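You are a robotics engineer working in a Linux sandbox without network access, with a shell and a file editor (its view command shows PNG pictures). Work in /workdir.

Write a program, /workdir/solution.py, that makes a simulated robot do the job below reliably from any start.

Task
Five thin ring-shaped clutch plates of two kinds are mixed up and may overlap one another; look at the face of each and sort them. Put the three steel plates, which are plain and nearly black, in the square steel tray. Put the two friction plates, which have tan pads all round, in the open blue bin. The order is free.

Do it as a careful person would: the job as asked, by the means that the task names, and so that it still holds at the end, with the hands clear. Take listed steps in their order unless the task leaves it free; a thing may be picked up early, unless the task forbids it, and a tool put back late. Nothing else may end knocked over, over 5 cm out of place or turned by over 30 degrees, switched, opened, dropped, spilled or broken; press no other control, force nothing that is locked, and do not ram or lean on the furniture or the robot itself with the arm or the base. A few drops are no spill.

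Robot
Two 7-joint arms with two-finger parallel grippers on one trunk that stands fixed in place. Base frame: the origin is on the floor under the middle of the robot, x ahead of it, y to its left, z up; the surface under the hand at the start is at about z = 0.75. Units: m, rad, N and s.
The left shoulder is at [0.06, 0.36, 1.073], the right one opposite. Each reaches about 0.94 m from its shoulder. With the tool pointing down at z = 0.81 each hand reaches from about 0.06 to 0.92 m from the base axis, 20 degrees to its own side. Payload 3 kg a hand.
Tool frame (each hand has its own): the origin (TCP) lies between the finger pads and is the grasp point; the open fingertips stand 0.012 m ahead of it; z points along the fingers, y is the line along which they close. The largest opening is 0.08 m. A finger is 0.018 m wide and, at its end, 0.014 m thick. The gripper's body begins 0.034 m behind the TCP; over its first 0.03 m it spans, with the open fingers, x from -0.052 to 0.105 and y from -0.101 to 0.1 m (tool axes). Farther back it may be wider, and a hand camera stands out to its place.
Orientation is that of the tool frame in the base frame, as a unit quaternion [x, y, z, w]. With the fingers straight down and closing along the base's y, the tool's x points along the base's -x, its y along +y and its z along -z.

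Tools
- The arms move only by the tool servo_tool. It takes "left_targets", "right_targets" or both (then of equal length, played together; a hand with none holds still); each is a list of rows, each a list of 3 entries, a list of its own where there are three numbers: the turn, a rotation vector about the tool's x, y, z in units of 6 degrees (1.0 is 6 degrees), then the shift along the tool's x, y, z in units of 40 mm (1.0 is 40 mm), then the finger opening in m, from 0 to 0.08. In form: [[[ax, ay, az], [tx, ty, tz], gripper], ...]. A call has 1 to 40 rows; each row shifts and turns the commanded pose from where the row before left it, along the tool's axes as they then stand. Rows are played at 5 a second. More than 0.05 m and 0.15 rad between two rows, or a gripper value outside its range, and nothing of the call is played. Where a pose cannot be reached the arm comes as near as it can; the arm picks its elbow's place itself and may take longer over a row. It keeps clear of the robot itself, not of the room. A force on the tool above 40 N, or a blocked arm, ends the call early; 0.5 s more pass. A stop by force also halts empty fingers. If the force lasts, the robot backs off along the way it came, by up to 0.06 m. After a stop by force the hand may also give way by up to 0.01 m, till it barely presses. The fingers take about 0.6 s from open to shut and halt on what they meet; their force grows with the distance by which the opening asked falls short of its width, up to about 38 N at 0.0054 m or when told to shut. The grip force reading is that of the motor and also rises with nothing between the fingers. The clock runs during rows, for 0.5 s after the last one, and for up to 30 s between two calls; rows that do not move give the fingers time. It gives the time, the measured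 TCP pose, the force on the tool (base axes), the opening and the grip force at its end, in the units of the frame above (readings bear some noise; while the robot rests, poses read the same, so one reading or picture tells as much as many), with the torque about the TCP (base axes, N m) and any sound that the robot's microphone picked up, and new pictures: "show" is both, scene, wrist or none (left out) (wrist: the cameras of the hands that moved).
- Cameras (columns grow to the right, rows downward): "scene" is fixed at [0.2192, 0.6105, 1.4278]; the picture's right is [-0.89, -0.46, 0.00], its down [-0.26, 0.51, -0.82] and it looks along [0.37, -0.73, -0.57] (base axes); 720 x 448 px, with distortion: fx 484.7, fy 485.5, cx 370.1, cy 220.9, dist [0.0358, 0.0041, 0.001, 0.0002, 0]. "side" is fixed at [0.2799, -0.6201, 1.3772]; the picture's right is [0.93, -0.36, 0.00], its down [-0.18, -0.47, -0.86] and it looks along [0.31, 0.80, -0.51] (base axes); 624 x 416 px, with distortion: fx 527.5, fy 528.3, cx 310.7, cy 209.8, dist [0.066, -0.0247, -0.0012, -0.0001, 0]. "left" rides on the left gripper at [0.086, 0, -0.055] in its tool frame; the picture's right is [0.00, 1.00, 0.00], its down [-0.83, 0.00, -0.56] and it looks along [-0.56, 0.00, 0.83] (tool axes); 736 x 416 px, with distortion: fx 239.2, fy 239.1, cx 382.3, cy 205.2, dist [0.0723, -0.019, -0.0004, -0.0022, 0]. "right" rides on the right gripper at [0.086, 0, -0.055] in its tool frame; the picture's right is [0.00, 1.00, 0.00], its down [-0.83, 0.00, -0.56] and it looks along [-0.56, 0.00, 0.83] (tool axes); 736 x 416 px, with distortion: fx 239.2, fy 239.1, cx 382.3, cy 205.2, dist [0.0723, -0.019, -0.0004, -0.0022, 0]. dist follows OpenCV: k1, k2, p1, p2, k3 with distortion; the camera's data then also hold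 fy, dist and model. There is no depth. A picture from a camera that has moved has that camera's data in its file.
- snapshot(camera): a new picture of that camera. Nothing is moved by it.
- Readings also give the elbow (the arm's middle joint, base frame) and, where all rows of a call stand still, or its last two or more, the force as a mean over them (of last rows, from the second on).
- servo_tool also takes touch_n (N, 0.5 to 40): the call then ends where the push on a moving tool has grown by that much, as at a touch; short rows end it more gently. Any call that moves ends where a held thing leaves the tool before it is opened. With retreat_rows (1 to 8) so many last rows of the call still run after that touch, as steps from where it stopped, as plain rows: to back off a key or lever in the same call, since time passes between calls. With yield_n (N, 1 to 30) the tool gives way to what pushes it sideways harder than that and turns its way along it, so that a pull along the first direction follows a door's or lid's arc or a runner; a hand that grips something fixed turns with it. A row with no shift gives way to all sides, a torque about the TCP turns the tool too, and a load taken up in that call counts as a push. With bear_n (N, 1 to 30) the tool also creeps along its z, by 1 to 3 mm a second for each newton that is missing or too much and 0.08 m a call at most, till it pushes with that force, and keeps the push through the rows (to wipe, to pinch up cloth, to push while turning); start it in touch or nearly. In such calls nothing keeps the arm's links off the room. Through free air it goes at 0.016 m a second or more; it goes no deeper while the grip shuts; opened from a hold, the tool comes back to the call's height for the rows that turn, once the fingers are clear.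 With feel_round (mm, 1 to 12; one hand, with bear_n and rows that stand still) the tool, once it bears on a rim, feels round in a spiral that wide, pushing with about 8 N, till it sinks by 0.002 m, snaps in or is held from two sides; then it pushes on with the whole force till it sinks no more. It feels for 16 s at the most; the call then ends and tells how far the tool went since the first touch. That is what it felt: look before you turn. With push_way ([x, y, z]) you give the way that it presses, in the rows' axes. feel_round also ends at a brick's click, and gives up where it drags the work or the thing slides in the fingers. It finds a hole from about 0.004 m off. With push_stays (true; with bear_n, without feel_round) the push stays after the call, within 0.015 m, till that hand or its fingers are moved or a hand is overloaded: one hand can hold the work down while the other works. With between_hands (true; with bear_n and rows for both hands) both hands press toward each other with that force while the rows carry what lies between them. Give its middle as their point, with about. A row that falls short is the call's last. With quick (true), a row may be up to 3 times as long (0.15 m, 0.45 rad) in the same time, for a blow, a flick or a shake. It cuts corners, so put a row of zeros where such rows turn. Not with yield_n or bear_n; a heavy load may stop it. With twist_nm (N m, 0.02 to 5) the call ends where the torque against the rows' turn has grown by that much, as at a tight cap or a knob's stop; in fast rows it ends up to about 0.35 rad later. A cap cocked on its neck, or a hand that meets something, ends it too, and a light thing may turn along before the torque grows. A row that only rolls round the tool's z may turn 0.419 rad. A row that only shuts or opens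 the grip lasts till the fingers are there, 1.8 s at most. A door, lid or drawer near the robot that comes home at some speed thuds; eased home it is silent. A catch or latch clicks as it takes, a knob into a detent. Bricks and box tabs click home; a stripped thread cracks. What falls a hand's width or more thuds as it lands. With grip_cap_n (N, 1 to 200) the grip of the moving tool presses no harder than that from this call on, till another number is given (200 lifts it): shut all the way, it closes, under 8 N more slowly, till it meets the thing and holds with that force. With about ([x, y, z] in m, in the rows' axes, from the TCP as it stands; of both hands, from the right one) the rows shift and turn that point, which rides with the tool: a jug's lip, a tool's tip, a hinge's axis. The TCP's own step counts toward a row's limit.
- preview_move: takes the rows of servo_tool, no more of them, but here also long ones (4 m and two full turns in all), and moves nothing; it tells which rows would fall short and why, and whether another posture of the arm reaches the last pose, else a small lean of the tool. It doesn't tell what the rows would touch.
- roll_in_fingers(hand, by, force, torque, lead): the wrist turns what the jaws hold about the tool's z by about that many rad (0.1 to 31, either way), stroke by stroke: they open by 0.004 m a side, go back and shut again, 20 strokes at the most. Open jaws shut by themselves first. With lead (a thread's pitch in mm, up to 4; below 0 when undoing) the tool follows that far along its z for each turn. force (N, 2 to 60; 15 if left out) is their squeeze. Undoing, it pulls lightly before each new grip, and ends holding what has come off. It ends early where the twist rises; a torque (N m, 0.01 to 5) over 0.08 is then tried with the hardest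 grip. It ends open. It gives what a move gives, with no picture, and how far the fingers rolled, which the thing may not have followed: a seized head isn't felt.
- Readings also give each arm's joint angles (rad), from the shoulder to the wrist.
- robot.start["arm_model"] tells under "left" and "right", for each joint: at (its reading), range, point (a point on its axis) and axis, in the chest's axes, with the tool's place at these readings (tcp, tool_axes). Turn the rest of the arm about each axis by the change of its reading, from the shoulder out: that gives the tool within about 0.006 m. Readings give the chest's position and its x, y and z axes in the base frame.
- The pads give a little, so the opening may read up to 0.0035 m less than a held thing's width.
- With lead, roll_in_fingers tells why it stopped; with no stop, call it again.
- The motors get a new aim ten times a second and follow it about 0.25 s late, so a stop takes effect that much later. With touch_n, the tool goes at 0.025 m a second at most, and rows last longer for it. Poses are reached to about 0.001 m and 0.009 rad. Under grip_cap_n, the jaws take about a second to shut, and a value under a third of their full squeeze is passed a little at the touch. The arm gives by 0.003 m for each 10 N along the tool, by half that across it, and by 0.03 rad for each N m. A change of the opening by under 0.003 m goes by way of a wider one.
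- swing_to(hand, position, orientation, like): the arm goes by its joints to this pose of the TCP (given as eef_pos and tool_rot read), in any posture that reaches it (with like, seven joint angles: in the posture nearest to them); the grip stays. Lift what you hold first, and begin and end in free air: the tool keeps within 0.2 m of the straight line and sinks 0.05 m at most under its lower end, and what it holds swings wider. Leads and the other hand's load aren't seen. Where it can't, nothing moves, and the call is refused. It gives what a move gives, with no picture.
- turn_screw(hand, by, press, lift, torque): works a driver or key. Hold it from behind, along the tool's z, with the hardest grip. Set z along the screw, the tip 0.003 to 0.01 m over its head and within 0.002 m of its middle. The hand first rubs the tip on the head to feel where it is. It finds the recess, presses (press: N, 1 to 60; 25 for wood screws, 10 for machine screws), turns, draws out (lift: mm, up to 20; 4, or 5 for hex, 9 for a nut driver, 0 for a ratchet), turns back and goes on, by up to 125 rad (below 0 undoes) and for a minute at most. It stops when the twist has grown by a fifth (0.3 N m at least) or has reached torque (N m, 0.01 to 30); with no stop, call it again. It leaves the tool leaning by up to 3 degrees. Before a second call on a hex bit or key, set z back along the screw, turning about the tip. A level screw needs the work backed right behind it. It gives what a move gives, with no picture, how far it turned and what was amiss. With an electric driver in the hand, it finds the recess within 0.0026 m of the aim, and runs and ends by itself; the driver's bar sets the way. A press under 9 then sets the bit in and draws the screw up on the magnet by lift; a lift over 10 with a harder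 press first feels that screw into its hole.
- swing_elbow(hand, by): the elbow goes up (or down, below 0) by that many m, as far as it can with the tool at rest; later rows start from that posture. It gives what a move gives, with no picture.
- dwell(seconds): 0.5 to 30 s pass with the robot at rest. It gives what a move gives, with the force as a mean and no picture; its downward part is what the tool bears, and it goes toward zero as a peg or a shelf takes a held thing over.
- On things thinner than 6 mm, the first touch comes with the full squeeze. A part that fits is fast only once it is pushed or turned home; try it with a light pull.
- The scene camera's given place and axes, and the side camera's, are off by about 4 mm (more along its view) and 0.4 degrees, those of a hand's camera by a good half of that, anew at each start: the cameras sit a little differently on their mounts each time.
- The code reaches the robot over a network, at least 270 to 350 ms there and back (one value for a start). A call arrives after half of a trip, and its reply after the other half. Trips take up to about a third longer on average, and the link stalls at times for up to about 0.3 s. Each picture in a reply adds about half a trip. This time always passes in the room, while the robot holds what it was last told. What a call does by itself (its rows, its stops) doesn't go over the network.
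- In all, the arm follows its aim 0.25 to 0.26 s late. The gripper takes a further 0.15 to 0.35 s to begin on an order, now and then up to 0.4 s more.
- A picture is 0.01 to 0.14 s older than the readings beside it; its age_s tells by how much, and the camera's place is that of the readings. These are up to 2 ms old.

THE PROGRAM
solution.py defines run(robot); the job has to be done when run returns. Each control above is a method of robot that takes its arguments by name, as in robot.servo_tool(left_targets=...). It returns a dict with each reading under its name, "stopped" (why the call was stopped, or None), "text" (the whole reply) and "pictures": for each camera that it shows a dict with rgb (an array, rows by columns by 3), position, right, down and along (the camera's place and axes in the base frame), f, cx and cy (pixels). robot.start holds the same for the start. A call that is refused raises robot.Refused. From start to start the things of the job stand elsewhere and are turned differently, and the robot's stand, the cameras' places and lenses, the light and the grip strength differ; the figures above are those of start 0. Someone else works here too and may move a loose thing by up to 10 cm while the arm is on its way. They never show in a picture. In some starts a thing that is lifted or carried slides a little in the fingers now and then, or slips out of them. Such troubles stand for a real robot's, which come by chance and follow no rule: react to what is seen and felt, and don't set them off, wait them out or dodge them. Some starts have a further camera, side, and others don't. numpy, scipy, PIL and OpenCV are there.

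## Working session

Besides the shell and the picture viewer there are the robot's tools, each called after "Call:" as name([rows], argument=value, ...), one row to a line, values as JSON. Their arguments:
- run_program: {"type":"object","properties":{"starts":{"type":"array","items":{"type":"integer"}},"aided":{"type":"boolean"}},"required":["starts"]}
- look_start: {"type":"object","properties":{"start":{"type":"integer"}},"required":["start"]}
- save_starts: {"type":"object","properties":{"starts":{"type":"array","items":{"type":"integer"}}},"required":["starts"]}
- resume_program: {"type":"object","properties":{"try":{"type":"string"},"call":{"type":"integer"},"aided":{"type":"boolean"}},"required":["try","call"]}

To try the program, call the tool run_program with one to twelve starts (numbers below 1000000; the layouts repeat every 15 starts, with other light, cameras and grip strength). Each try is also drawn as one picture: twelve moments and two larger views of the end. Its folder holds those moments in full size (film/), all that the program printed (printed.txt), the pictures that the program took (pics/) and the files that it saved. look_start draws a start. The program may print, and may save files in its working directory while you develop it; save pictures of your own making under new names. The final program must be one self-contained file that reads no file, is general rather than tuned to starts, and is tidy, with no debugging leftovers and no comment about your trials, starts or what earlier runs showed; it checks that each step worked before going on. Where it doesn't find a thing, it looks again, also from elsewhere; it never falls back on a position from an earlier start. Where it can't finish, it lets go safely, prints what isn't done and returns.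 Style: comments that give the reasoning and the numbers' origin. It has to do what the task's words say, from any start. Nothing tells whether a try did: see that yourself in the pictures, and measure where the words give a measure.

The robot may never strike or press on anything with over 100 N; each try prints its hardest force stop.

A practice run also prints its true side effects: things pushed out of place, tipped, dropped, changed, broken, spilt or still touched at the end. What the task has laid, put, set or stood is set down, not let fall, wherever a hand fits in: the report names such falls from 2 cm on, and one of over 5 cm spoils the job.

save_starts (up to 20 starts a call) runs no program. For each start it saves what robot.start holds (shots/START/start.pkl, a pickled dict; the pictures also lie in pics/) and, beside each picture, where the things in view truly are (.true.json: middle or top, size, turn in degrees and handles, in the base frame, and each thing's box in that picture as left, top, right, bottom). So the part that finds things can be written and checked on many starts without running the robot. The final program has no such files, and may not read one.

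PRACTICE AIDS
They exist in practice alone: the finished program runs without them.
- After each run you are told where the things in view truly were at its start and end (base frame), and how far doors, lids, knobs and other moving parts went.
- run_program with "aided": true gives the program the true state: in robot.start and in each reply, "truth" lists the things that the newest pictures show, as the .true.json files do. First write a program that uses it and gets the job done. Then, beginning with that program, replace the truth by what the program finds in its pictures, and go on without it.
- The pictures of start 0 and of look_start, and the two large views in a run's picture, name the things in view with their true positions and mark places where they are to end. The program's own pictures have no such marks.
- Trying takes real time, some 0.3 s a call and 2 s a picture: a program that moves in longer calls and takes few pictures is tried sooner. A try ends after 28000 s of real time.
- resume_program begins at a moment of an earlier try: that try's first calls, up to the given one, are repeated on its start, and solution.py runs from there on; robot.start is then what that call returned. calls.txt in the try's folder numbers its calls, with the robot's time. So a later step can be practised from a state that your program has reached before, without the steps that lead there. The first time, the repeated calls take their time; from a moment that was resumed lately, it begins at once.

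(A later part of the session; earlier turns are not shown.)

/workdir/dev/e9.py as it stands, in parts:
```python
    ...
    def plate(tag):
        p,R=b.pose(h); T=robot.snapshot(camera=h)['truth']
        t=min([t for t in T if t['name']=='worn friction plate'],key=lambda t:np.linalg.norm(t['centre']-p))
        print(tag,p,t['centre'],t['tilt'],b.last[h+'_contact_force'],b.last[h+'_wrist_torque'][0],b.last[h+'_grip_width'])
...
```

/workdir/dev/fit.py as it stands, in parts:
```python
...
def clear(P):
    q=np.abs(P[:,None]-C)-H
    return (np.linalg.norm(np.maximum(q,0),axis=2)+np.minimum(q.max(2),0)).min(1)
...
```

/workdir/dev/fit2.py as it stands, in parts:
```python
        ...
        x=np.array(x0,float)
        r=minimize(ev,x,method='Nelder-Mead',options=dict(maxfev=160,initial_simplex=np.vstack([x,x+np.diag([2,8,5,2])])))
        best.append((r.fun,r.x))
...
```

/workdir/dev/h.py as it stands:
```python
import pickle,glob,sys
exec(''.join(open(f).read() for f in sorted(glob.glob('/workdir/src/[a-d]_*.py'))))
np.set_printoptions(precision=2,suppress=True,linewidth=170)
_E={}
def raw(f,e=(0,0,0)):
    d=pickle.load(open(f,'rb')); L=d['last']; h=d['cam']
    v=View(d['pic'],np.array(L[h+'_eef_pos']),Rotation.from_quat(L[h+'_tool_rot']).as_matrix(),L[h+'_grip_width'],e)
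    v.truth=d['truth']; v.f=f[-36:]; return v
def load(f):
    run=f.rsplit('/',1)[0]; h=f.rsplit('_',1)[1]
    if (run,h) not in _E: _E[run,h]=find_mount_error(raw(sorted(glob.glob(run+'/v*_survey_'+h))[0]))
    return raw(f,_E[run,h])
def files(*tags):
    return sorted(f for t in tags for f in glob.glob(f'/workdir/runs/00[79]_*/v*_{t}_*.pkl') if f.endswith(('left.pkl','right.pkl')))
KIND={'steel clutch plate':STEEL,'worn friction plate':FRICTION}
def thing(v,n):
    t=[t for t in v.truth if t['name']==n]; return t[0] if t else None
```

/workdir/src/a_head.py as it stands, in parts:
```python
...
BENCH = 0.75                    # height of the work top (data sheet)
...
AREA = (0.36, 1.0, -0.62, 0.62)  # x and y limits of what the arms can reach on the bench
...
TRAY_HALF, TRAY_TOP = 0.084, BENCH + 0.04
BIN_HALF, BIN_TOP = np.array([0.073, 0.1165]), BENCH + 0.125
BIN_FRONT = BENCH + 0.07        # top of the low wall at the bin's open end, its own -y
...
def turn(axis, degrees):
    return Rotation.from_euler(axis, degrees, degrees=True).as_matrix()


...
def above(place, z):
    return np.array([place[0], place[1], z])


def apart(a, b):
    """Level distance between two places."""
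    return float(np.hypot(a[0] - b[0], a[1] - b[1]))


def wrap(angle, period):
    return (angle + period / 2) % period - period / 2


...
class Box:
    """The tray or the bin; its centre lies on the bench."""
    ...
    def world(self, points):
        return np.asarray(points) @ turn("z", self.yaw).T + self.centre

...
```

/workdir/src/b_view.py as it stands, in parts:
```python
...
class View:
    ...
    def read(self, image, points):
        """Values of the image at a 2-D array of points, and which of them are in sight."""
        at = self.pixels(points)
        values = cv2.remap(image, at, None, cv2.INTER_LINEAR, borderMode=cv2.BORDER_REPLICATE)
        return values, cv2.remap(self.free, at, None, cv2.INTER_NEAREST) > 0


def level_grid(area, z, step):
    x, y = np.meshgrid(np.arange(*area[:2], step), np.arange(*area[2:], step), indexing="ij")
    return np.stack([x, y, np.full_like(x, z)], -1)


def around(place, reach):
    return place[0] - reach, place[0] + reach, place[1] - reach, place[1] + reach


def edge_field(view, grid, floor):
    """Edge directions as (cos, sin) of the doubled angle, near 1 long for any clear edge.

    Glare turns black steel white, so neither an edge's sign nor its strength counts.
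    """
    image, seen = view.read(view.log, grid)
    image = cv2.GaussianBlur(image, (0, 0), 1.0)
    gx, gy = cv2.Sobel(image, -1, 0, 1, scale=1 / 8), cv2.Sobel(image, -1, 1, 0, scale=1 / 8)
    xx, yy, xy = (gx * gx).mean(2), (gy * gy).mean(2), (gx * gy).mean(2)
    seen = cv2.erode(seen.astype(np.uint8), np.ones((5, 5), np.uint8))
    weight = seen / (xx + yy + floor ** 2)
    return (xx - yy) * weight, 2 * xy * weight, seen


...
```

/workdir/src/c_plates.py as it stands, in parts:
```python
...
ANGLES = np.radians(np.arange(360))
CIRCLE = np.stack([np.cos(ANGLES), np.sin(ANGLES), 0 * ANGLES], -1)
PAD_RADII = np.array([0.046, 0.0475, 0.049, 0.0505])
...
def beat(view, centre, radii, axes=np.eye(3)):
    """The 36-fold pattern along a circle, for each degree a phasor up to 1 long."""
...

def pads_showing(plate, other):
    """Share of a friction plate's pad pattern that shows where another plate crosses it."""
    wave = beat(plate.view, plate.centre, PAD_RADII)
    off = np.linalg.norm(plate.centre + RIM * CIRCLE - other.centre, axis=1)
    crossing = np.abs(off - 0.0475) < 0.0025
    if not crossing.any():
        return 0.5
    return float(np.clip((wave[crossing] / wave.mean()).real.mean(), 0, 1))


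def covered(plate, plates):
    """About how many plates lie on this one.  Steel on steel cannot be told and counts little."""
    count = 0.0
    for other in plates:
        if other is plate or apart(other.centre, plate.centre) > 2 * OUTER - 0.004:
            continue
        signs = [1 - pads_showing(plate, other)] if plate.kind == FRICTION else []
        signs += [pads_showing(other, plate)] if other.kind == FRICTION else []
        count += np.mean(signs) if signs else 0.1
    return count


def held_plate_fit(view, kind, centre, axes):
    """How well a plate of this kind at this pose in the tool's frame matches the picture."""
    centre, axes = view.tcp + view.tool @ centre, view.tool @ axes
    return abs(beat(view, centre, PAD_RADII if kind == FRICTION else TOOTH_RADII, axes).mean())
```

View /workdir/m_a.png

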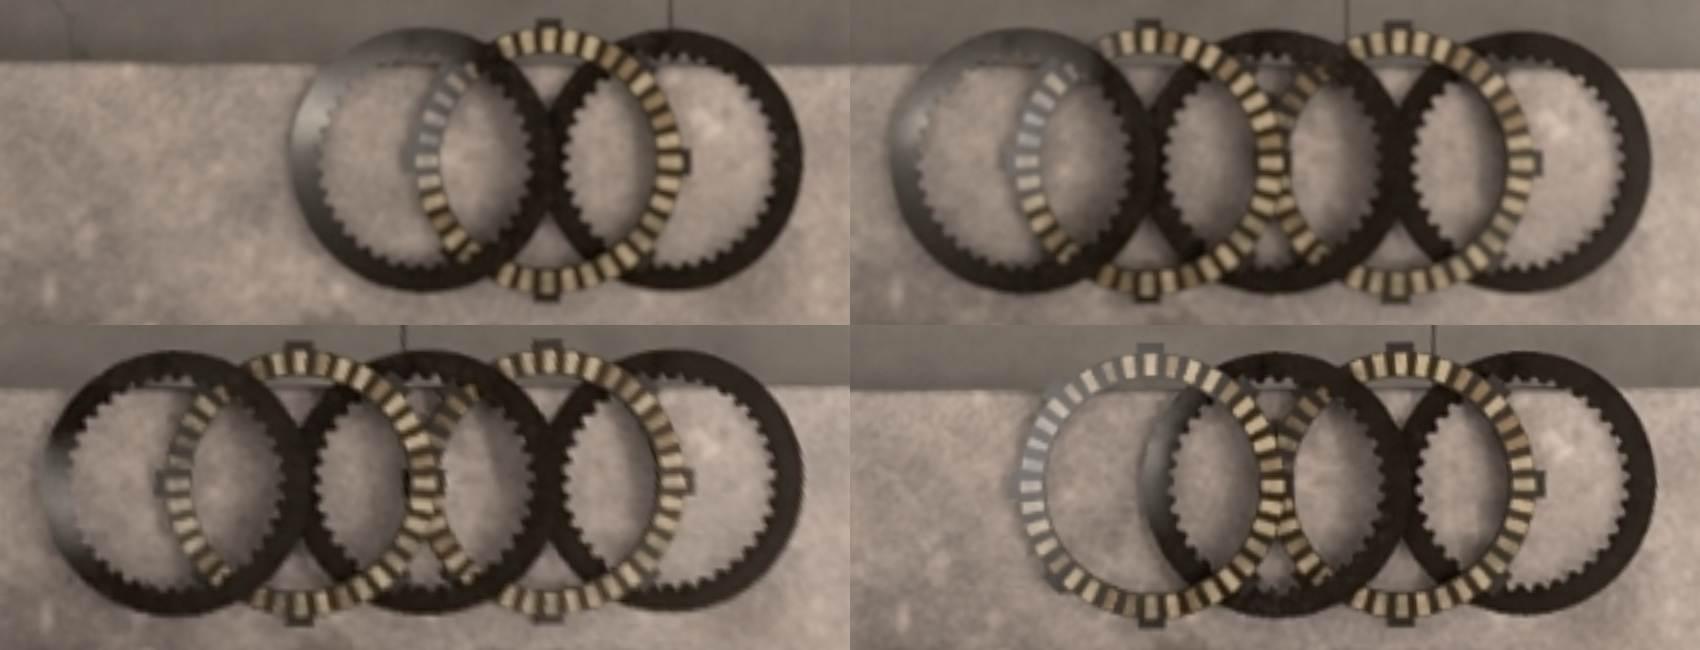

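```bash
cd /workdir && python3 - <<'E'
s=open('src/c_plates.py').read()
a=s.index('def pads_showing'); b=s.index('def held_plate_fit')
s=s[:a]+'''def pads_showing(plate, other):
    """Share of a friction plate's pad pattern that shows where another plate crosses it."""
    view = plate.view
    points = plate.centre + np.linspace(0.045, 0.0515, 8)[:, None, None] * CIRCLE
    grey, seen = view.read(view.grey, points)
    phase = np.angle(beat(view, plate.centre, PAD_RADII).mean())
    pattern = np.broadcast_to(np.cos(BEATS * ANGLES + phase), grey.shape)
    off = np.abs(np.linalg.norm(points - other.centre, axis=-1) - 0.048)
    side = np.cross(other.centre - plate.centre, points - plate.centre)[..., 2] > 0
    shares = []
    for half in (side & seen, ~side & seen):   # two rings cross twice, in different light
        crossing, beside = half & (off < 0.004), half & (off > 0.008) & (off < 0.025)
        if crossing.sum() > 20 and beside.sum() > 20:
            there, nearby = (np.polyfit(pattern[part], grey[part], 1)[0] for part in (crossing, beside))
            shares.append(np.clip(there / max(nearby, 0.05), 0, 1))
    return float(np.mean(shares)) if shares else 0.5


def covered(plate, plates):
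    """About how many plates are seen to lie on this one.  Steel on steel cannot be told."""
    count = 0.0
    for other in plates:
        if other is not plate and apart(other.centre, plate.centre) < 2 * OUTER:
            signs = [1 - pads_showing(plate, other)] if plate.kind == FRICTION else []
            signs += [pads_showing(other, plate)] if other.kind == FRICTION else []
            count += max(0.0, 2 * np.mean(signs) - 1) if signs else 0.0
    return count


'''+s[b:]
open('src/c_plates.py','w').write(s)
E
cat > src/d_boxes.py <<'E'

# ---------------------------------------------------------------- tray and bin

def find_tray(views, area=AREA, yaws=range(0, 90, 3)):
    """The square whose four sides best follow edges at the height of the tray's rim.

    Returns the tray and a score that is near 1 where all four sides are clear.
    """
    step = 0.002
    middle = np.array([np.mean(area[:2]), np.mean(area[2:]), TRAY_TOP])
    reach = np.hypot(area[1] - area[0], area[3] - area[2]) / 2 + TRAY_HALF
    square = level_grid(around((0, 0), reach), 0, step)
    half, length = round(TRAY_HALF / step), 65   # 13 cm of a side are straight, the corners round
    best = (0.0, None)
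    for yaw in yaws:
        grid = middle + square @ turn("z", yaw).T
        total, weight = np.zeros((2, 4) + grid.shape[:2], np.float32)
        for view in views:
            cos2, _, seen = edge_field(view, grid, 0.03)
            for sums, across in ((total, cos2), (weight, None)):
                for axis, sign, window in ((0, 1, (length, 1)), (1, -1, (1, length))):
                    line = cv2.blur(seen.astype(np.float32) if across is None else sign * across, window)
                    sums[2 * axis] += np.roll(line, half, axis)
                    sums[2 * axis + 1] += np.roll(line, -half, axis)
        sides = total / np.maximum(weight, 0.6)
        score = (sides.mean(0) + sides.min(0)) / 2
        x, y = grid[..., 0], grid[..., 1]
        score *= (x > area[0]) & (x < area[1]) & (y > area[2]) & (y < area[3])
        at = np.unravel_index(score.argmax(), score.shape)
        if score[at] > best[0]:
            best = (float(score[at]), Box(above(grid[at], BENCH), yaw, np.full(2, TRAY_HALF), TRAY_TOP))
    return best[1], best[0]


def blueness(view):
    """1 on the bin's saturated blue, 0 on greys, browns and the bench's teal legs."""
    red, green, blue = np.moveaxis(cv2.GaussianBlur(view.rgb, (0, 0), 0.7), -1, 0)
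    share = np.minimum((blue - green) / (blue + green + 10) / 0.13, (blue - red) / (blue + red + 10) / 0.17)
    return np.clip(2 * share - 1.5, 0, 1).astype(np.float32)


SHAPE=dict(foot=0.004,footy=0.004,hx=0.073,hy=0.1165,fy=0.1165,ly=0.1165,lfoot=0.1125,low=0.07,top=0.125)
def bin_parts():
    """Corners of the bin's convex parts in its own frame: low body, rear wall, side walls."""
    S=SHAPE
    x, y, fy, top = S['hx'], S['hy'], S['fy'], S['top']
    foot = [[sx * (x - S['foot']), sy, 0] for sx in (-1, 1) for sy in (y - S['footy'], -S['lfoot'])]
    parts = [foot + [[sx * (x - 0.002), sy, S['low']] for sx in (-1, 1) for sy in (y - 0.002, -S['ly'])],
             [foot[0], foot[2]] + [[sx * x, y - dy, top] for sx in (-1, 1) for dy in (0, 0.01)]]
    for sx, low in ((-1, foot[:2]), (1, foot[2:])):
        parts.append(low + [[sx * (x - dx), sy, top] for dx in (0, 0.005) for sy in (y, -fy)])
    return [np.array(part, float) for part in parts]


class BinOutline:
    """Compares the bin's outline, as one camera would see it, with the blue in its picture."""

    def __init__(self, view, near, step):
        self.eye, self.step = view.eye, step
        self.origin = self.flatten(above(near, BENCH + 0.06)) - 0.22
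        grid = level_grid(around(self.origin + 0.22, 0.22), BIN_TOP, step)
        self.origin = grid[0, 0, :2]
        blue, seen = view.read(blueness(view), grid)
        self.votes = ((2 * blue - 1) * seen).astype(np.float32)
        self.seen = seen

    def flatten(self, points):
        """Where the rays to these points pass the height of the bin's rim."""
        scale = (self.eye[2] - BIN_TOP) / (self.eye[2] - points[..., 2:])
        return self.eye[:2] + (points[..., :2] - self.eye[:2]) * scale

    def draw(self, box):
        mask = np.zeros(self.votes.shape, np.uint8)
        for part in bin_parts():
            corners = (self.flatten(box.world(part)) - self.origin)[:, ::-1] / self.step
            cv2.fillConvexPoly(mask, cv2.convexHull(np.round(corners * 16).astype(np.int32)), 1, shift=4)
        return mask

    def match(self, box):
        return cv2.sumElems(self.votes * self.draw(box))[0] * self.step ** 2


def fit_bin(views, near, yaws):
    """Fit the bin's outline from a first guess.  Returns it and the share of it that is blue."""
    def box(pose):
        return Box(np.array([pose[0], pose[1], BENCH]), pose[2], BIN_HALF, BIN_TOP)

    def climb(outlines, pose, size):
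        simplex = np.vstack([pose, pose + size * np.diag([1, 1, 500])])
        return minimize(lambda p: -sum(o.match(box(p)) for o in outlines), pose, method="Nelder-Mead",
                        options={"initial_simplex": simplex, "maxfev": 120})

    coarse = [BinOutline(view, near, 0.003) for view in views]
    pose = min((climb(coarse, np.array([near[0], near[1], yaw]), 0.02) for yaw in yaws), key=lambda r: r.fun).x
    fine = [BinOutline(view, pose, 0.001) for view in views]
    found = box(climb(fine, pose, 0.003).x)
    area = sum((o.draw(found) * o.seen).sum() * o.step ** 2 for o in fine)
    return found, (1 + sum(o.match(found) for o in fine) / max(area, 0.005)) / 2


def find_bin(views):
    """The bin is the one large blue patch over the bench."""
    grid = level_grid(AREA, BENCH + 0.06, 0.005)
    blue = sum(np.multiply(*view.read(blueness(view), grid)) for view in views)
    blue = cv2.GaussianBlur(blue, (0, 0), 10)
    return fit_bin(views, grid[np.unravel_index(blue.argmax(), blue.shape)], range(0, 360, 45))

E
cat > dev/t7.py <<'E'
exec(open('/workdir/dev/h.py').read())
import time
for run in sorted(glob.glob('/workdir/runs/00[79]_*')):
  for tag in ('survey','end'):
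    V=[load(f) for f in sorted(glob.glob(run+f'/v*_{tag}_*')) if f.endswith(('left.pkl','right.pkl'))]
    t0=time.time(); tr,s=find_tray(V); t1=time.time(); b,sb=find_bin(V); t2=time.time()
    T=thing(V[0],'steel soaking tray'); Bn=thing(V[1],'parts bin')
    print(run[-11:],tag,'tray',(tr.centre-T['centre'])[:2]*1000,round(wrap(tr.yaw-T['yaw'],90)),round(s,2),'bin',(b.centre-Bn['centre'])[:2]*1000,round(wrap(b.yaw-Bn['yaw'],360),1),round(sb,2),f'{t1-t0:.1f} {t2-t1:.1f}')
E
(python3 dev/t6.py survey mid > /tmp/o1 &) ; python3 dev/t7.py;  grep -E "order|margin" /tmp/o1 | sed -e 's/np.float64//g'
```

```text
/007_start0 survey tray [-4.06  0.56] 1 0.73 bin [-0.29 -0.62] -0.0 0.99 12.0 0.7
/007_start0 end tray [-4.48 -3.42] 1 0.77 bin [ 0.46 -0.96] -0.0 0.96 11.8 0.7
/007_start1 survey tray [-4.71  0.29] 0 0.8 bin [ 1.84 -0.15] -1.4 0.98 11.4 0.5
/007_start1 end tray [-3.71 -3.71] 0 0.82 bin [1.04 0.84] -1.3 0.94 10.0 0.8
/007_start2 survey tray [-5.   -3.47] 1 0.74 bin [ 2.96 -0.13] -1.1 0.93 10.3 0.6
/007_start2 end tray [-5.8  -2.48] 1 0.79 bin [ 3.47 -0.34] -1.2 0.89 11.3 0.5
/007_start3 survey tray [ 0.71 -3.5 ] 1 0.9 bin [ 5.2  -1.37] -2.5 0.94 10.5 0.5
/007_start3 end tray [-0.29 -3.5 ] 1 0.88 bin [ 4.28 -1.78] -2.0 0.89 9.6 0.6
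/007_start4 survey tray [-5.89 -4.96] -1 0.88 bin [-0.25 -0.7 ] -0.7 0.99 10.2 0.6
/007_start4 end tray [-6.04 -5.4 ] -2 0.87 bin [ 0.17 -0.14] -0.5 0.95 11.6 0.7
/007_start5 survey tray [-2.63 -1.66] 1 0.83 bin [ 1.86 -0.12] -1.0 0.97 12.4 0.6
/007_start5 end tray [-2.63 -1.66] 1 0.84 bin [ 2.49 -0.49] -1.0 0.93 11.7 0.6
009_start10 survey tray [-0.75 -2.93] 0 0.92 bin [ 1.8  -0.49] -1.2 0.98 11.9 0.7
009_start10 end tray [-0.75 -2.93] 0 0.93 bin [ 1.67 -0.51] -0.8 0.95 12.9 0.8
009_start11 survey tray [-3.4  -3.58] -2 0.77 bin [1.77 0.53] -1.6 0.98 12.4 0.7
009_start11 end tray [-3.4  -2.58] -2 0.8 bin [1.57 0.75] -1.4 0.95 11.8 0.7
009_start12 survey tray [ 0.69 -3.45] 0 0.79 bin [2.17 0.08] -1.3 0.95 11.5 0.5
009_start12 end tray [-5.7 -2.8] 0 0.83 bin [ 1.83 -0.33] -1.6 0.9 11.4 0.5
009_start13 survey tray [-5.51 -4.65] 0 0.86 bin [ 2.17 -0.34] -1.4 0.98 10.6 0.5
009_start13 end tray [-5.51 -3.65] 0 0.87 bin [ 1.87 -0.04] -1.5 0.94 11.5 0.7
009_start14 survey tray [-6.71 -6.71] 0 0.82 bin [ 0.2  -2.02] -0.3 0.98 10.4 0.5
009_start14 end tray [-5.71 -5.71] 0 0.77 bin [-0.04 -2.26] 0.1 0.96 10.6 0.6
/009_start2 survey tray [-5.   -3.47] 1 0.75 bin [3.43 0.23] -1.1 0.94 20.2 1.0
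/009_start2 end tray [-5.   -3.47] 1 0.8 bin [3.75 0.  ] -1.2 0.88 22.3 0.8
/009_start4 survey tray [-5.89 -4.96] -1 0.9 bin [ 0.32 -0.76] -0.5 0.99 26.1 1.1
/009_start4 end tray [-5.89 -3.96] -1 0.9 bin [-0.16 -0.77] -0.9 0.93 23.5 1.7
/009_start6 survey tray [-5.23 -3.59] 0 0.72 bin [ 0.23 -0.05] -0.1 0.98 21.3 1.7
/009_start6 end tray [-5.44 -1.6 ] 0 0.73 bin [ 0.42 -1.06] -0.1 0.96 21.2 0.7
/009_start7 survey tray [-5.54 -1.86] 0 0.79 bin [2.56 1.41] -1.3 0.94 18.6 1.4
/009_start7 end tray [-5.12 -0.91] 0 0.75 bin [2.55 0.6 ] -1.7 0.93 20.2 1.2
/009_start8 survey tray [ 0.12 -3.59] 0 0.86 bin [ 1.26 -1.35] -0.5 0.99 20.6 1.0
/009_start8 end tray [ 0.12 -4.59] 0 0.86 bin [ 1.81 -1.18] -1.0 0.95 22.4 1.4
/009_start9 survey tray [-5.07 -4.92] 0 0.9 bin [ 1.29 -0.45] -1.0 0.94 22.8 1.6
/009_start9 end tray [-5.07 -4.92] 0 0.88 bin [ 1.44 -0.31] -0.9 0.88 23.1 1.7
margin 34 [0.29 0.42 0.61]
order dir/runs/009_start7/v42_mid_left.pkl [('s', (0.039), 0.0), ('s', (-0.014), 0.0)]
margin 39 [0.   0.52 0.73]
```

```bash
cd /workdir && python3 - <<'E'
exec(open('/workdir/dev/h.py').read())
ims=[]
for f in ['009_start9/v00_survey_left','009_start4/v00_survey_left','009_start10/v08_aftertray_left','009_start10/v01_survey_right']:
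    v=load('/workdir/runs/'+f+'.pkl'); T=thing(v,'steel soaking tray')
    G=level_grid(around((0,0),0.11),0,0.0005)@turn('z',T['yaw']).T+above(T['centre'],TRAY_TOP)
    im=v.read(v.rgb,G)[0][:,:,::-1].astype(np.uint8).copy()
    for a in(220-168,220+168):
        for b in range(0,440,40): cv2.line(im,(a,b),(a,b+8),(0,0,255),1); cv2.line(im,(b,a),(b+8,a),(0,0,255),1)
    ims.append(im)
top=np.hstack(ims); ims=[]
for f in ['009_start9/v00_survey_left','009_start9/v01_survey_right','009_start2/v01_survey_right','009_start10/v17_afterbin_right','009_start10/v09_mid_right','009_start10/v14_overbin_right','009_start10/v13_via_right','009_start2/v17_afterbin_right']:
    v=load('/workdir/runs/'+f+'.pkl'); T=thing(v,'parts bin'); b=Box(above(T['centre'],BENCH),T['yaw'],BIN_HALF,BIN_TOP)
    o=BinOutline(v,b.centre,0.001); G=level_grid((o.origin[0],o.origin[0]+0.4399,o.origin[1],o.origin[1]+0.4399),BIN_TOP,0.001)
    im=v.read(v.rgb,G)[0][:,:,::-1].astype(np.uint8).copy(); m=o.draw(b)[:440,:440]; vt=o.votes[:440,:440]
    im[(m==1)&(vt<0)]=(0,0,255); im[(m==0)&(vt>0)]=(0,255,0); ims.append(im)
cv2.imwrite('m_a.png',np.vstack([top,np.hstack(ims[:4]),np.hstack(ims[4:])]))
E
```

```text
(no output)
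```

View /workdir/m_a.png

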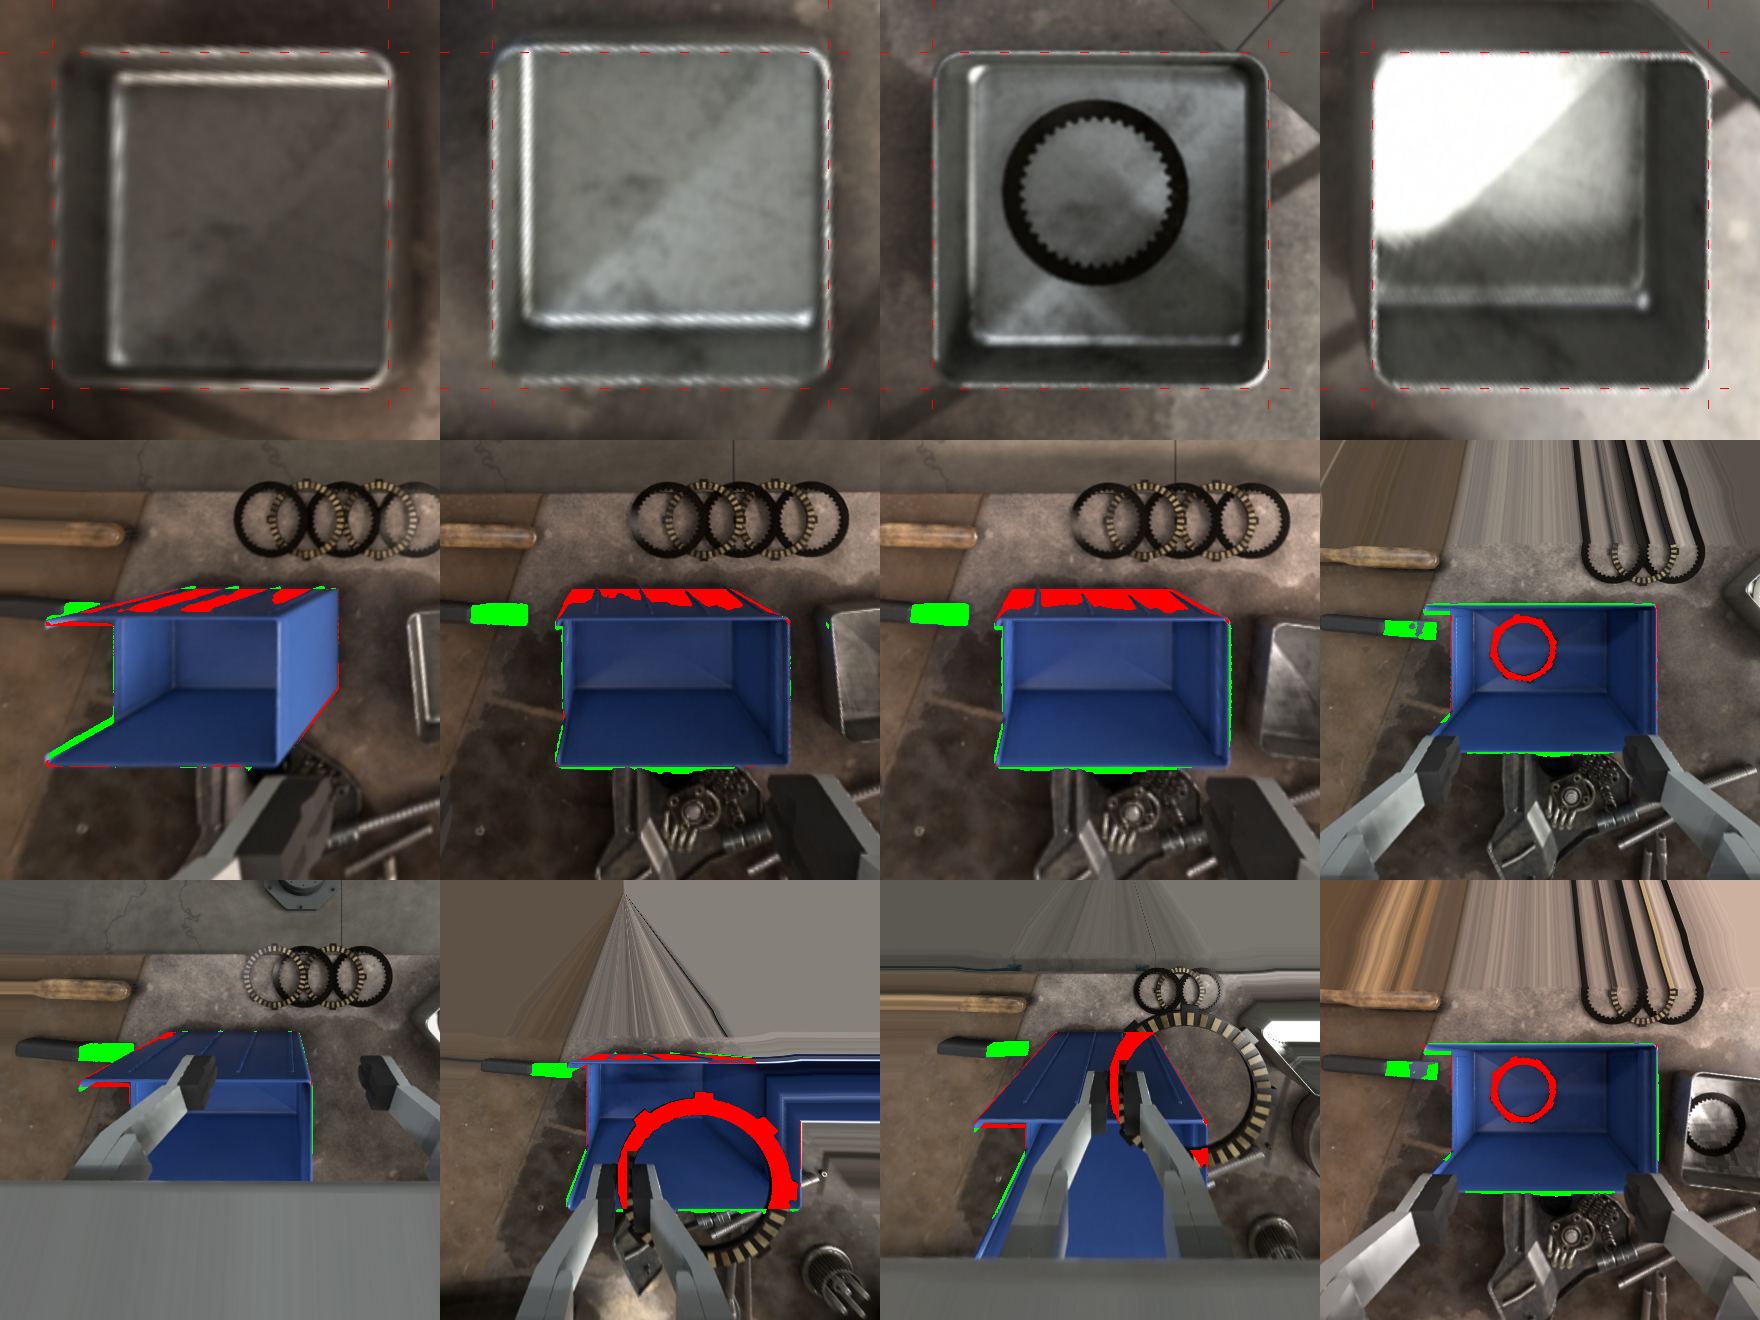

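```bash
cd /workdir && python3 - <<'E'
s=open('src/b_view.py').read()
s=s.replace('''def edge_field(view, grid, floor):''','''def edge_field(view, grid, floor, spread=0.0):''')
s=s.replace('''    xx, yy, xy = (gx * gx).mean(2), (gy * gy).mean(2), (gx * gy).mean(2)
''','''    products = np.stack([(gx * gx).mean(2), (gy * gy).mean(2), (gx * gy).mean(2)], -1)
    if spread:   # merges the two flanks of a thin line
        products = cv2.GaussianBlur(products, (0, 0), spread)
    xx, yy, xy = np.moveaxis(products, -1, 0)
''')
open('src/b_view.py','w').write(s)
s=open('src/d_boxes.py').read()
a=s.index('def find_tray'); b=s.index('def blueness')
s=s[:a]+'''def find_tray(views, area=AREA, yaws=range(0, 90, 3)):
    """The square whose four sides best follow edges at the height of the tray's rim.

    Returns the tray and a score that is near 1 where all four sides are clear.
    """
    step, margin = 0.002, 0.13
    grid = level_grid(np.add(area, [-margin, margin, -margin, margin]), TRAY_TOP, step)
    fields = sum(np.stack(edge_field(view, grid, 0.04, spread=1.3), -1) for view in views)
    offsets = level_grid(around((0, 0), margin + step / 2), 0, step) + [step / 2, step / 2, 0]
    inner = (slice(round(margin / step), -round(margin / step)),) * 2
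    best = (0.0, None)
    for yaw in yaws:
        sides = []
        for facing in range(yaw, yaw + 360, 90):
            local = offsets @ turn("z", facing)
            # 13 cm of each side are straight; the corners are round.
            line = np.exp(-((local[..., 0] - TRAY_HALF) / step) ** 2) * (np.abs(local[..., 1]) < 0.065)
            double = np.radians(2 * facing)
            across = fields[..., 0] * np.cos(double) + fields[..., 1] * np.sin(double)
            kernel = (line / line.sum()).astype(np.float32)
            total, seen = (cv2.filter2D(f.astype(np.float32), -1, kernel)[inner] for f in (across, fields[..., 2]))
            sides.append(total / np.maximum(seen, 0.6))
        score = (np.mean(sides, 0) + np.min(sides, 0)) / 2
        at = np.unravel_index(score.argmax(), score.shape)
        if score[at] > best[0]:
            best = (float(score[at]), Box(above(grid[inner][at], BENCH), yaw, np.full(2, TRAY_HALF), TRAY_TOP))
    return best[1], best[0]


'''+s[b:]
a=s.index('def blueness')
s=s[:a]+'''def blueness(view):
    """1 on the bin's saturated blue, 0 on greys, browns and the bench's teal legs."""
    red, green, blue = np.moveaxis(cv2.GaussianBlur(view.rgb, (0, 0), 0.7), -1, 0)
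    share = (blue - np.maximum(red, green)) / (blue + np.maximum(red, green) + 10)
    return np.clip((share - 0.06) / 0.12, 0, 1).astype(np.float32)


SHAPE=dict(foot=0.003,footy=0.004,hx=0.073,hy=0.1165,fy=0.1165,ly=0.1165,lfoot=0.1125,low=0.07,ret=0.008)
def bin_parts():
    """Corners of the bin's convex parts in its own frame: low body, rear wall, side walls."""
    S=SHAPE
    x, y, fy, top = S['hx'], S['hy'], S['fy'], 0.125
    foot = [[sx * (x - S['foot']), sy, 0] for sx in (-1, 1) for sy in (y - S['footy'], -S['lfoot'])]
    parts = [foot + [[sx * (x - 0.002), sy, S['low']] for sx in (-1, 1) for sy in (y - 0.002, -S['ly'])],
             [foot[0], foot[2]] + [[sx * x, y - dy, top] for sx in (-1, 1) for dy in (0, 0.01)]]
    for sx, low in ((-1, foot[:2]), (1, foot[2:])):
        parts.append(low + [[sx * (x - dx), sy, top] for dx in (0, 0.004) for sy in (y, -fy)])
        parts.append([[sx * (x - dx), -fy + dy, z] for dx in (0.002, S['ret']) for dy in (0,0.003) for z in (S['low'], top)])
    return [np.array(part, float) for part in parts]


class BinOutline:
    """Compares the bin's outline, as one camera would see it, with the blue in its picture."""

    def __init__(self, view, near, step):
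        self.eye, self.step = view.eye, step
        grid = level_grid(around(self.flatten(above(near, BENCH + 0.06)), 0.22), BIN_TOP, step)
        self.origin = grid[0, 0, :2]
        blue, self.seen = view.read(blueness(view), grid)
        self.blue = (2 * blue - 1) * self.seen
        # Summed over the outline, this peaks where the blue falls off most steeply, which
        # no threshold or colour cast shifts.
        chroma = view.read(view.rgb[..., 2] - view.rgb[..., :2].mean(2), grid)[0]
        seen = self.seen.astype(np.float32)
        mean = cv2.GaussianBlur(chroma * seen, (0, 0), 3) / (cv2.GaussianBlur(seen, (0, 0), 3) + 1e-6)
        self.slope = (chroma - mean) * seen

    def flatten(self, points):
        """Where the rays to these points pass the height of the bin's rim."""
        scale = (self.eye[2] - BIN_TOP) / (self.eye[2] - points[..., 2:])
        return self.eye[:2] + (points[..., :2] - self.eye[:2]) * scale

    def draw(self, box):
        mask = np.zeros(self.seen.shape, np.uint8)
        for part in bin_parts():
            corners = (self.flatten(box.world(part)) - self.origin)[:, ::-1] / self.step
            cv2.fillConvexPoly(mask, cv2.convexHull(np.round(corners * 16).astype(np.int32)), 1, shift=4)
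        return mask > 0


def fit_bin(views, near, yaws):
    """Fit the bin's outline from a first guess.  Returns it and the share of it that is blue."""
    def box(pose):
        return Box(np.array([pose[0], pose[1], BENCH]), pose[2], BIN_HALF, BIN_TOP)

    def climb(outlines, votes, pose, size):
        simplex = np.vstack([pose, pose + size * np.diag([1, 1, 500])])
        return minimize(lambda p: -sum(getattr(o, votes)[o.draw(box(p))].sum() for o in outlines), pose,
                        method="Nelder-Mead", options={"initial_simplex": simplex, "maxfev": 120})

    coarse = [BinOutline(view, near, 0.003) for view in views]
    pose = min((climb(coarse, "blue", np.array([near[0], near[1], yaw]), 0.02) for yaw in yaws),
               key=lambda result: result.fun).x
    fine = [BinOutline(view, pose, 0.001) for view in views]
    found = box(climb(fine, "slope", climb(fine, "blue", pose, 0.003).x, 0.002).x)
    inside = np.concatenate([o.blue[o.draw(found) & o.seen] for o in fine])
    return found, (1 + inside.sum() / max(inside.size, 5000)) / 2


'''+s[s.index('def find_bin'):]
open('src/d_boxes.py','w').write(s)
E
cat > dev/t8.py <<'E'
exec(open('/workdir/dev/h.py').read())
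O=[]
for f in files('survey')+files('afterbin')[::2]+files('overbin')[::3]+files('aftertray')[::6]:
    v=load(f); T=thing(v,'parts bin')
    if T: b=Box(above(T['centre'],BENCH),T['yaw'],BIN_HALF,BIN_TOP); O.append((BinOutline(v,b.centre,0.001),b))
def sc(): return sum(o.slope[o.draw(b)].sum() for o,b in O)
for it in range(2):
    for k in SHAPE:
        vals=SHAPE[k]+np.arange(-4,5)*0.001/(it+1)*(2 if k in('low','ret','lfoot') else 1); r=[]
        for x in vals: SHAPE[k]=x; r.append(sc())
        SHAPE[k]=round(float(vals[np.argmax(r)]),4)
    print(SHAPE,sc())
E
(python3 dev/t8.py > /tmp/o1 &) ; python3 dev/t7.py | cut -c1-110; cat /tmp/o1
```

```text
/007_start0 survey tray [-4. -1.] 1 0.76 bin [-0.35 -0.66] -0.1 0.99 14.0 2.3
/007_start0 end tray [-4. -1.] 1 0.77 bin [-0.55 -1.21] 0.1 0.96 11.2 1.5
/007_start1 survey tray [-5. -2.] 0 0.7 bin [-0.45 -0.52] -0.5 0.98 17.0 2.1
/007_start1 end tray [-4. -2.] 0 0.75 bin [-0.16 -0.48] -0.6 0.94 18.2 2.7
/007_start2 survey tray [-4. -1.] 1 0.63 bin [0.94 0.43] -0.7 0.95 13.0 1.2
/007_start2 end tray [-5. -2.] 1 0.68 bin [1.33 0.19] -0.8 0.91 18.1 2.2
/007_start3 survey tray [ 0. -4.] 1 0.87 bin [ 1.87 -0.82] -1.1 0.94 15.0 1.8
/007_start3 end tray [-1. -4.] 1 0.87 bin [ 1.2  -0.85] -0.6 0.9 15.1 1.1
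/007_start4 survey tray [-4. -2.] -1 0.81 bin [-1.53 -0.81] -0.2 0.98 16.3 2.7
/007_start4 end tray [-4. -2.] 1 0.84 bin [-1.09 -0.29] -0.3 0.95 15.1 2.7
/007_start5 survey tray [-2. -2.] 1 0.82 bin [ 0.38 -0.72] 0.1 0.97 14.0 1.1
/007_start5 end tray [-2. -2.] 1 0.81 bin [0.37 0.34] 0.0 0.93 13.3 2.4
009_start10 survey tray [ 0. -3.] 0 0.88 bin [0.49 0.19] -0.5 0.98 14.5 1.2
009_start10 end tray [-2. -3.] 0 0.86 bin [ 0.59 -0.86] -0.2 0.95 10.6 1.4
009_start11 survey tray [-1.  0.] -2 0.71 bin [ 0.54 -0.36] -0.9 0.98 13.1 1.2
009_start11 end tray [-1. -1.] -2 0.76 bin [ 0.69 -0.09] -0.9 0.95 10.9 1.0
009_start12 survey tray [-7. -2.] 0 0.7 bin [-0.61  0.32] -0.7 0.96 9.2 1.2
009_start12 end tray [-7. -2.] 0 0.71 bin [-0.58 -0.12] -0.2 0.91 9.6 2.1
009_start13 survey tray [-4. -3.] 0 0.74 bin [ 0.31 -0.16] -0.9 0.97 10.8 2.5
009_start13 end tray [-4. -2.] 0 0.79 bin [ 0.43 -0.11] -0.8 0.94 17.1 1.6
009_start14 survey tray [-5. -5.] 0 0.76 bin [-0.82 -2.27] 0.0 0.98 10.9 1.2
009_start14 end tray [-6. -4.] 0 0.77 bin [-0.57 -1.92] -0.1 0.97 11.4 1.2
/009_start2 survey tray [-4. -1.] 1 0.62 bin [0.73 0.26] -0.4 0.95 16.0 1.1
/009_start2 end tray [-4. -1.] 1 0.66 bin [1.18 0.24] -0.4 0.89 13.6 2.2
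/009_start4 survey tray [-4. -2.] -1 0.81 bin [-1.48 -1.06] -0.3 0.98 12.6 0.9
/009_start4 end tray [-6. -3.] -1 0.82 bin [-1.33 -1.22] -0.5 0.93 9.3 1.6
/009_start6 survey tray [-5. -3.] 0 0.67 bin [0.76 0.64] -0.0 0.98 13.9 2.2
/009_start6 end tray [-5. -3.] 0 0.68 bin [ 0.26 -0.78] 0.1 0.96 9.9 1.2
/009_start7 survey tray [-6. -1.] 0 0.71 bin [0.23 1.01] -0.7 0.95 10.2 1.2
/009_start7 end tray [-6. -2.] 0 0.71 bin [ 1.39 -0.11] -1.0 0.93 9.7 1.1
/009_start8 survey tray [ 0. -3.] 3 0.81 bin [ 0.63 -1.24] -0.4 0.99 9.2 1.0
/009_start8 end tray [ 0. -4.] 3 0.8 bin [ 0.62 -1.  ] -0.6 0.95 16.1 2.6
/009_start9 survey tray [-5. -3.] 0 0.79 bin [-0.76  0.15] -0.1 0.95 10.4 1.6
/009_start9 end tray [-5. -3.] 0 0.79 bin [-0.99 -0.2 ] -0.0 0.9 16.0 2.5
{'foot': 0.001, 'footy': 0.006, 'hx': 0.074, 'hy': 0.1165, 'fy': 0.1175, 'ly': 0.1155, 'lfoot': 0.1185, 'low': 0.07, 'ret': 0.01} 2.1987495e+06
{'foot': 0.0025, 'footy': 0.0055, 'hx': 0.074, 'hy': 0.1165, 'fy': 0.1175, 'ly': 0.116, 'lfoot': 0.1185, 'low': 0.07, 'ret': 0.011} 2.2280165e+06
```

```bash
cd /workdir && python3 - <<'E'
s=open('src/d_boxes.py').read()
a=s.index('def find_tray'); b=s.index('def blueness')
s=s[:a]+'''FL=0.04;SP=1.3
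def find_tray(views, area=AREA, yaws=range(0, 90, 3)):
    """The square whose four sides best follow edges at the height of the tray's rim.

    Returns the tray and a score that is near 1 where all four sides are clear.
    """
    step = 0.002
    half, straight = round(TRAY_HALF / step), 65   # 13 cm of a side are straight, the corners round
    grid = level_grid(np.add(area, [-0.12, 0.12, -0.12, 0.12]), TRAY_TOP, step)
    fields = sum(np.stack(edge_field(view, grid, FL, spread=SP), -1) for view in views)
    size = int(np.hypot(*grid.shape[:2]))
    square = level_grid(around((0, 0), size * step / 2), 0, step).astype(np.float32)
    best = (0.0, None)
    for yaw in yaws:
        places = grid.mean((0, 1)) + square @ turn("z", yaw).T
        at = ((places - grid[0, 0]) / step).astype(np.float32)
        cos2, sin2, seen = cv2.split(cv2.remap(fields, at[..., 1], at[..., 0], cv2.INTER_LINEAR))
        across = cos2 * float(np.cos(np.radians(2 * yaw))) + sin2 * float(np.sin(np.radians(2 * yaw)))
        sides = []
        for axis, sign, window in ((0, 1, (straight, 1)), (1, -1, (1, straight))):
            line = sign * cv2.blur(across, window) / np.maximum(cv2.blur(seen, window), 0.6)
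            sides += [np.roll(line, half, axis), np.roll(line, -half, axis)]
        score = (np.mean(sides, 0) + np.min(sides, 0)) / 2
        x, y = places[..., 0], places[..., 1]
        score *= (x > area[0]) & (x < area[1]) & (y > area[2]) & (y < area[3])
        peak = np.unravel_index(score.argmax(), score.shape)
        if score[peak] > best[0]:
            best = (float(score[peak]), Box(above(places[peak], BENCH), yaw, np.full(2, TRAY_HALF), TRAY_TOP))
    return best[1], best[0]


'''+s[b:]
a=s.index('SHAPE='); b=s.index('class BinOutline')
s=s[:a]+'''def bin_parts():
    """Corners of the bin's convex parts in its own frame."""
    (x, y), top, low = BIN_HALF, BIN_TOP - BENCH, BIN_FRONT - BENCH
    spans = [((-x + 0.002, x - 0.002), (-y, y - 0.004), (0, low)),   # body, up to the low front
             ((-x, x), (y - 0.01, y), (top, top))]                   # rear rim
    parts = [[[a, b, c] for a in xs for b in ys for c in zs] for xs, ys, zs in spans]
    parts[1] += [[side * (x - 0.002), y - 0.005, 0] for side in (-1, 1)]
    for side in (-1, 1):   # side wall, and the 11 mm by which it turns in at the open end
        parts.append([[side * (x - dx), b, top] for dx in (0, 0.004) for b in (-y, y)]
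                     + [[side * (x - 0.002), b, 0] for b in (-y, y - 0.005)])
        parts.append([[side * (x - dx), dy - y, z] for dx in (0.002, 0.011) for dy in (0, 0.003) for z in (low, top)])
    return [np.array(part, float) for part in parts]


BIN_PARTS = bin_parts()


'''+s[b:]
s=s.replace('for part in bin_parts():','for part in BIN_PARTS:')
open('src/d_boxes.py','w').write(s)
s=open('src/a_head.py').read().replace('np.array([0.073, 0.1165])','np.array([0.074, 0.117])'); open('src/a_head.py','w').write(s)
E
cat > dev/t9.py <<'E'
exec(open('/workdir/dev/h.py').read())
import time
VV=[[load(f) for f in sorted(glob.glob(run+f'/v*_survey_*')) if f.endswith(('left.pkl','right.pkl'))] for run in sorted(glob.glob('/workdir/runs/00[79]_*'))]
for FL,SP in((0.04,1.3),(0.08,1.3),(0.08,0.8),(0.15,1.0)):
    A=[];t0=time.time()
    for V in VV:
        T=thing(V[0],'steel soaking tray'); y=round(T['yaw']/3)*3
        tr,s=find_tray(V,around(T['centre'],0.03),range(y-3,y+4,3)); A.append(np.r_[(tr.centre-T['centre'])[:2]*1000,s])
    print(FL,SP,np.mean(A,0),np.std(A,0),np.min(A,0))
t0=time.time(); find_tray(VV[0]); print(time.time()-t0)
E
python3 dev/t9.py
```

```text
0.04 1.3 [-3.61 -2.29  0.76] [1.99 1.39 0.07] [-6.28 -5.    0.63]
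0.08 1.3 [-3.33 -2.36  0.54] [1.92 1.34 0.1 ] [-6.18 -5.    0.41]
0.08 0.8 [-3.51 -2.39  0.56] [1.87 1.35 0.1 ] [-6.18 -5.    0.43]
0.15 1.0 [-3.63 -2.42  0.32] [1.82 1.34 0.09] [-6.18 -5.    0.22]
8.467883348464966
```

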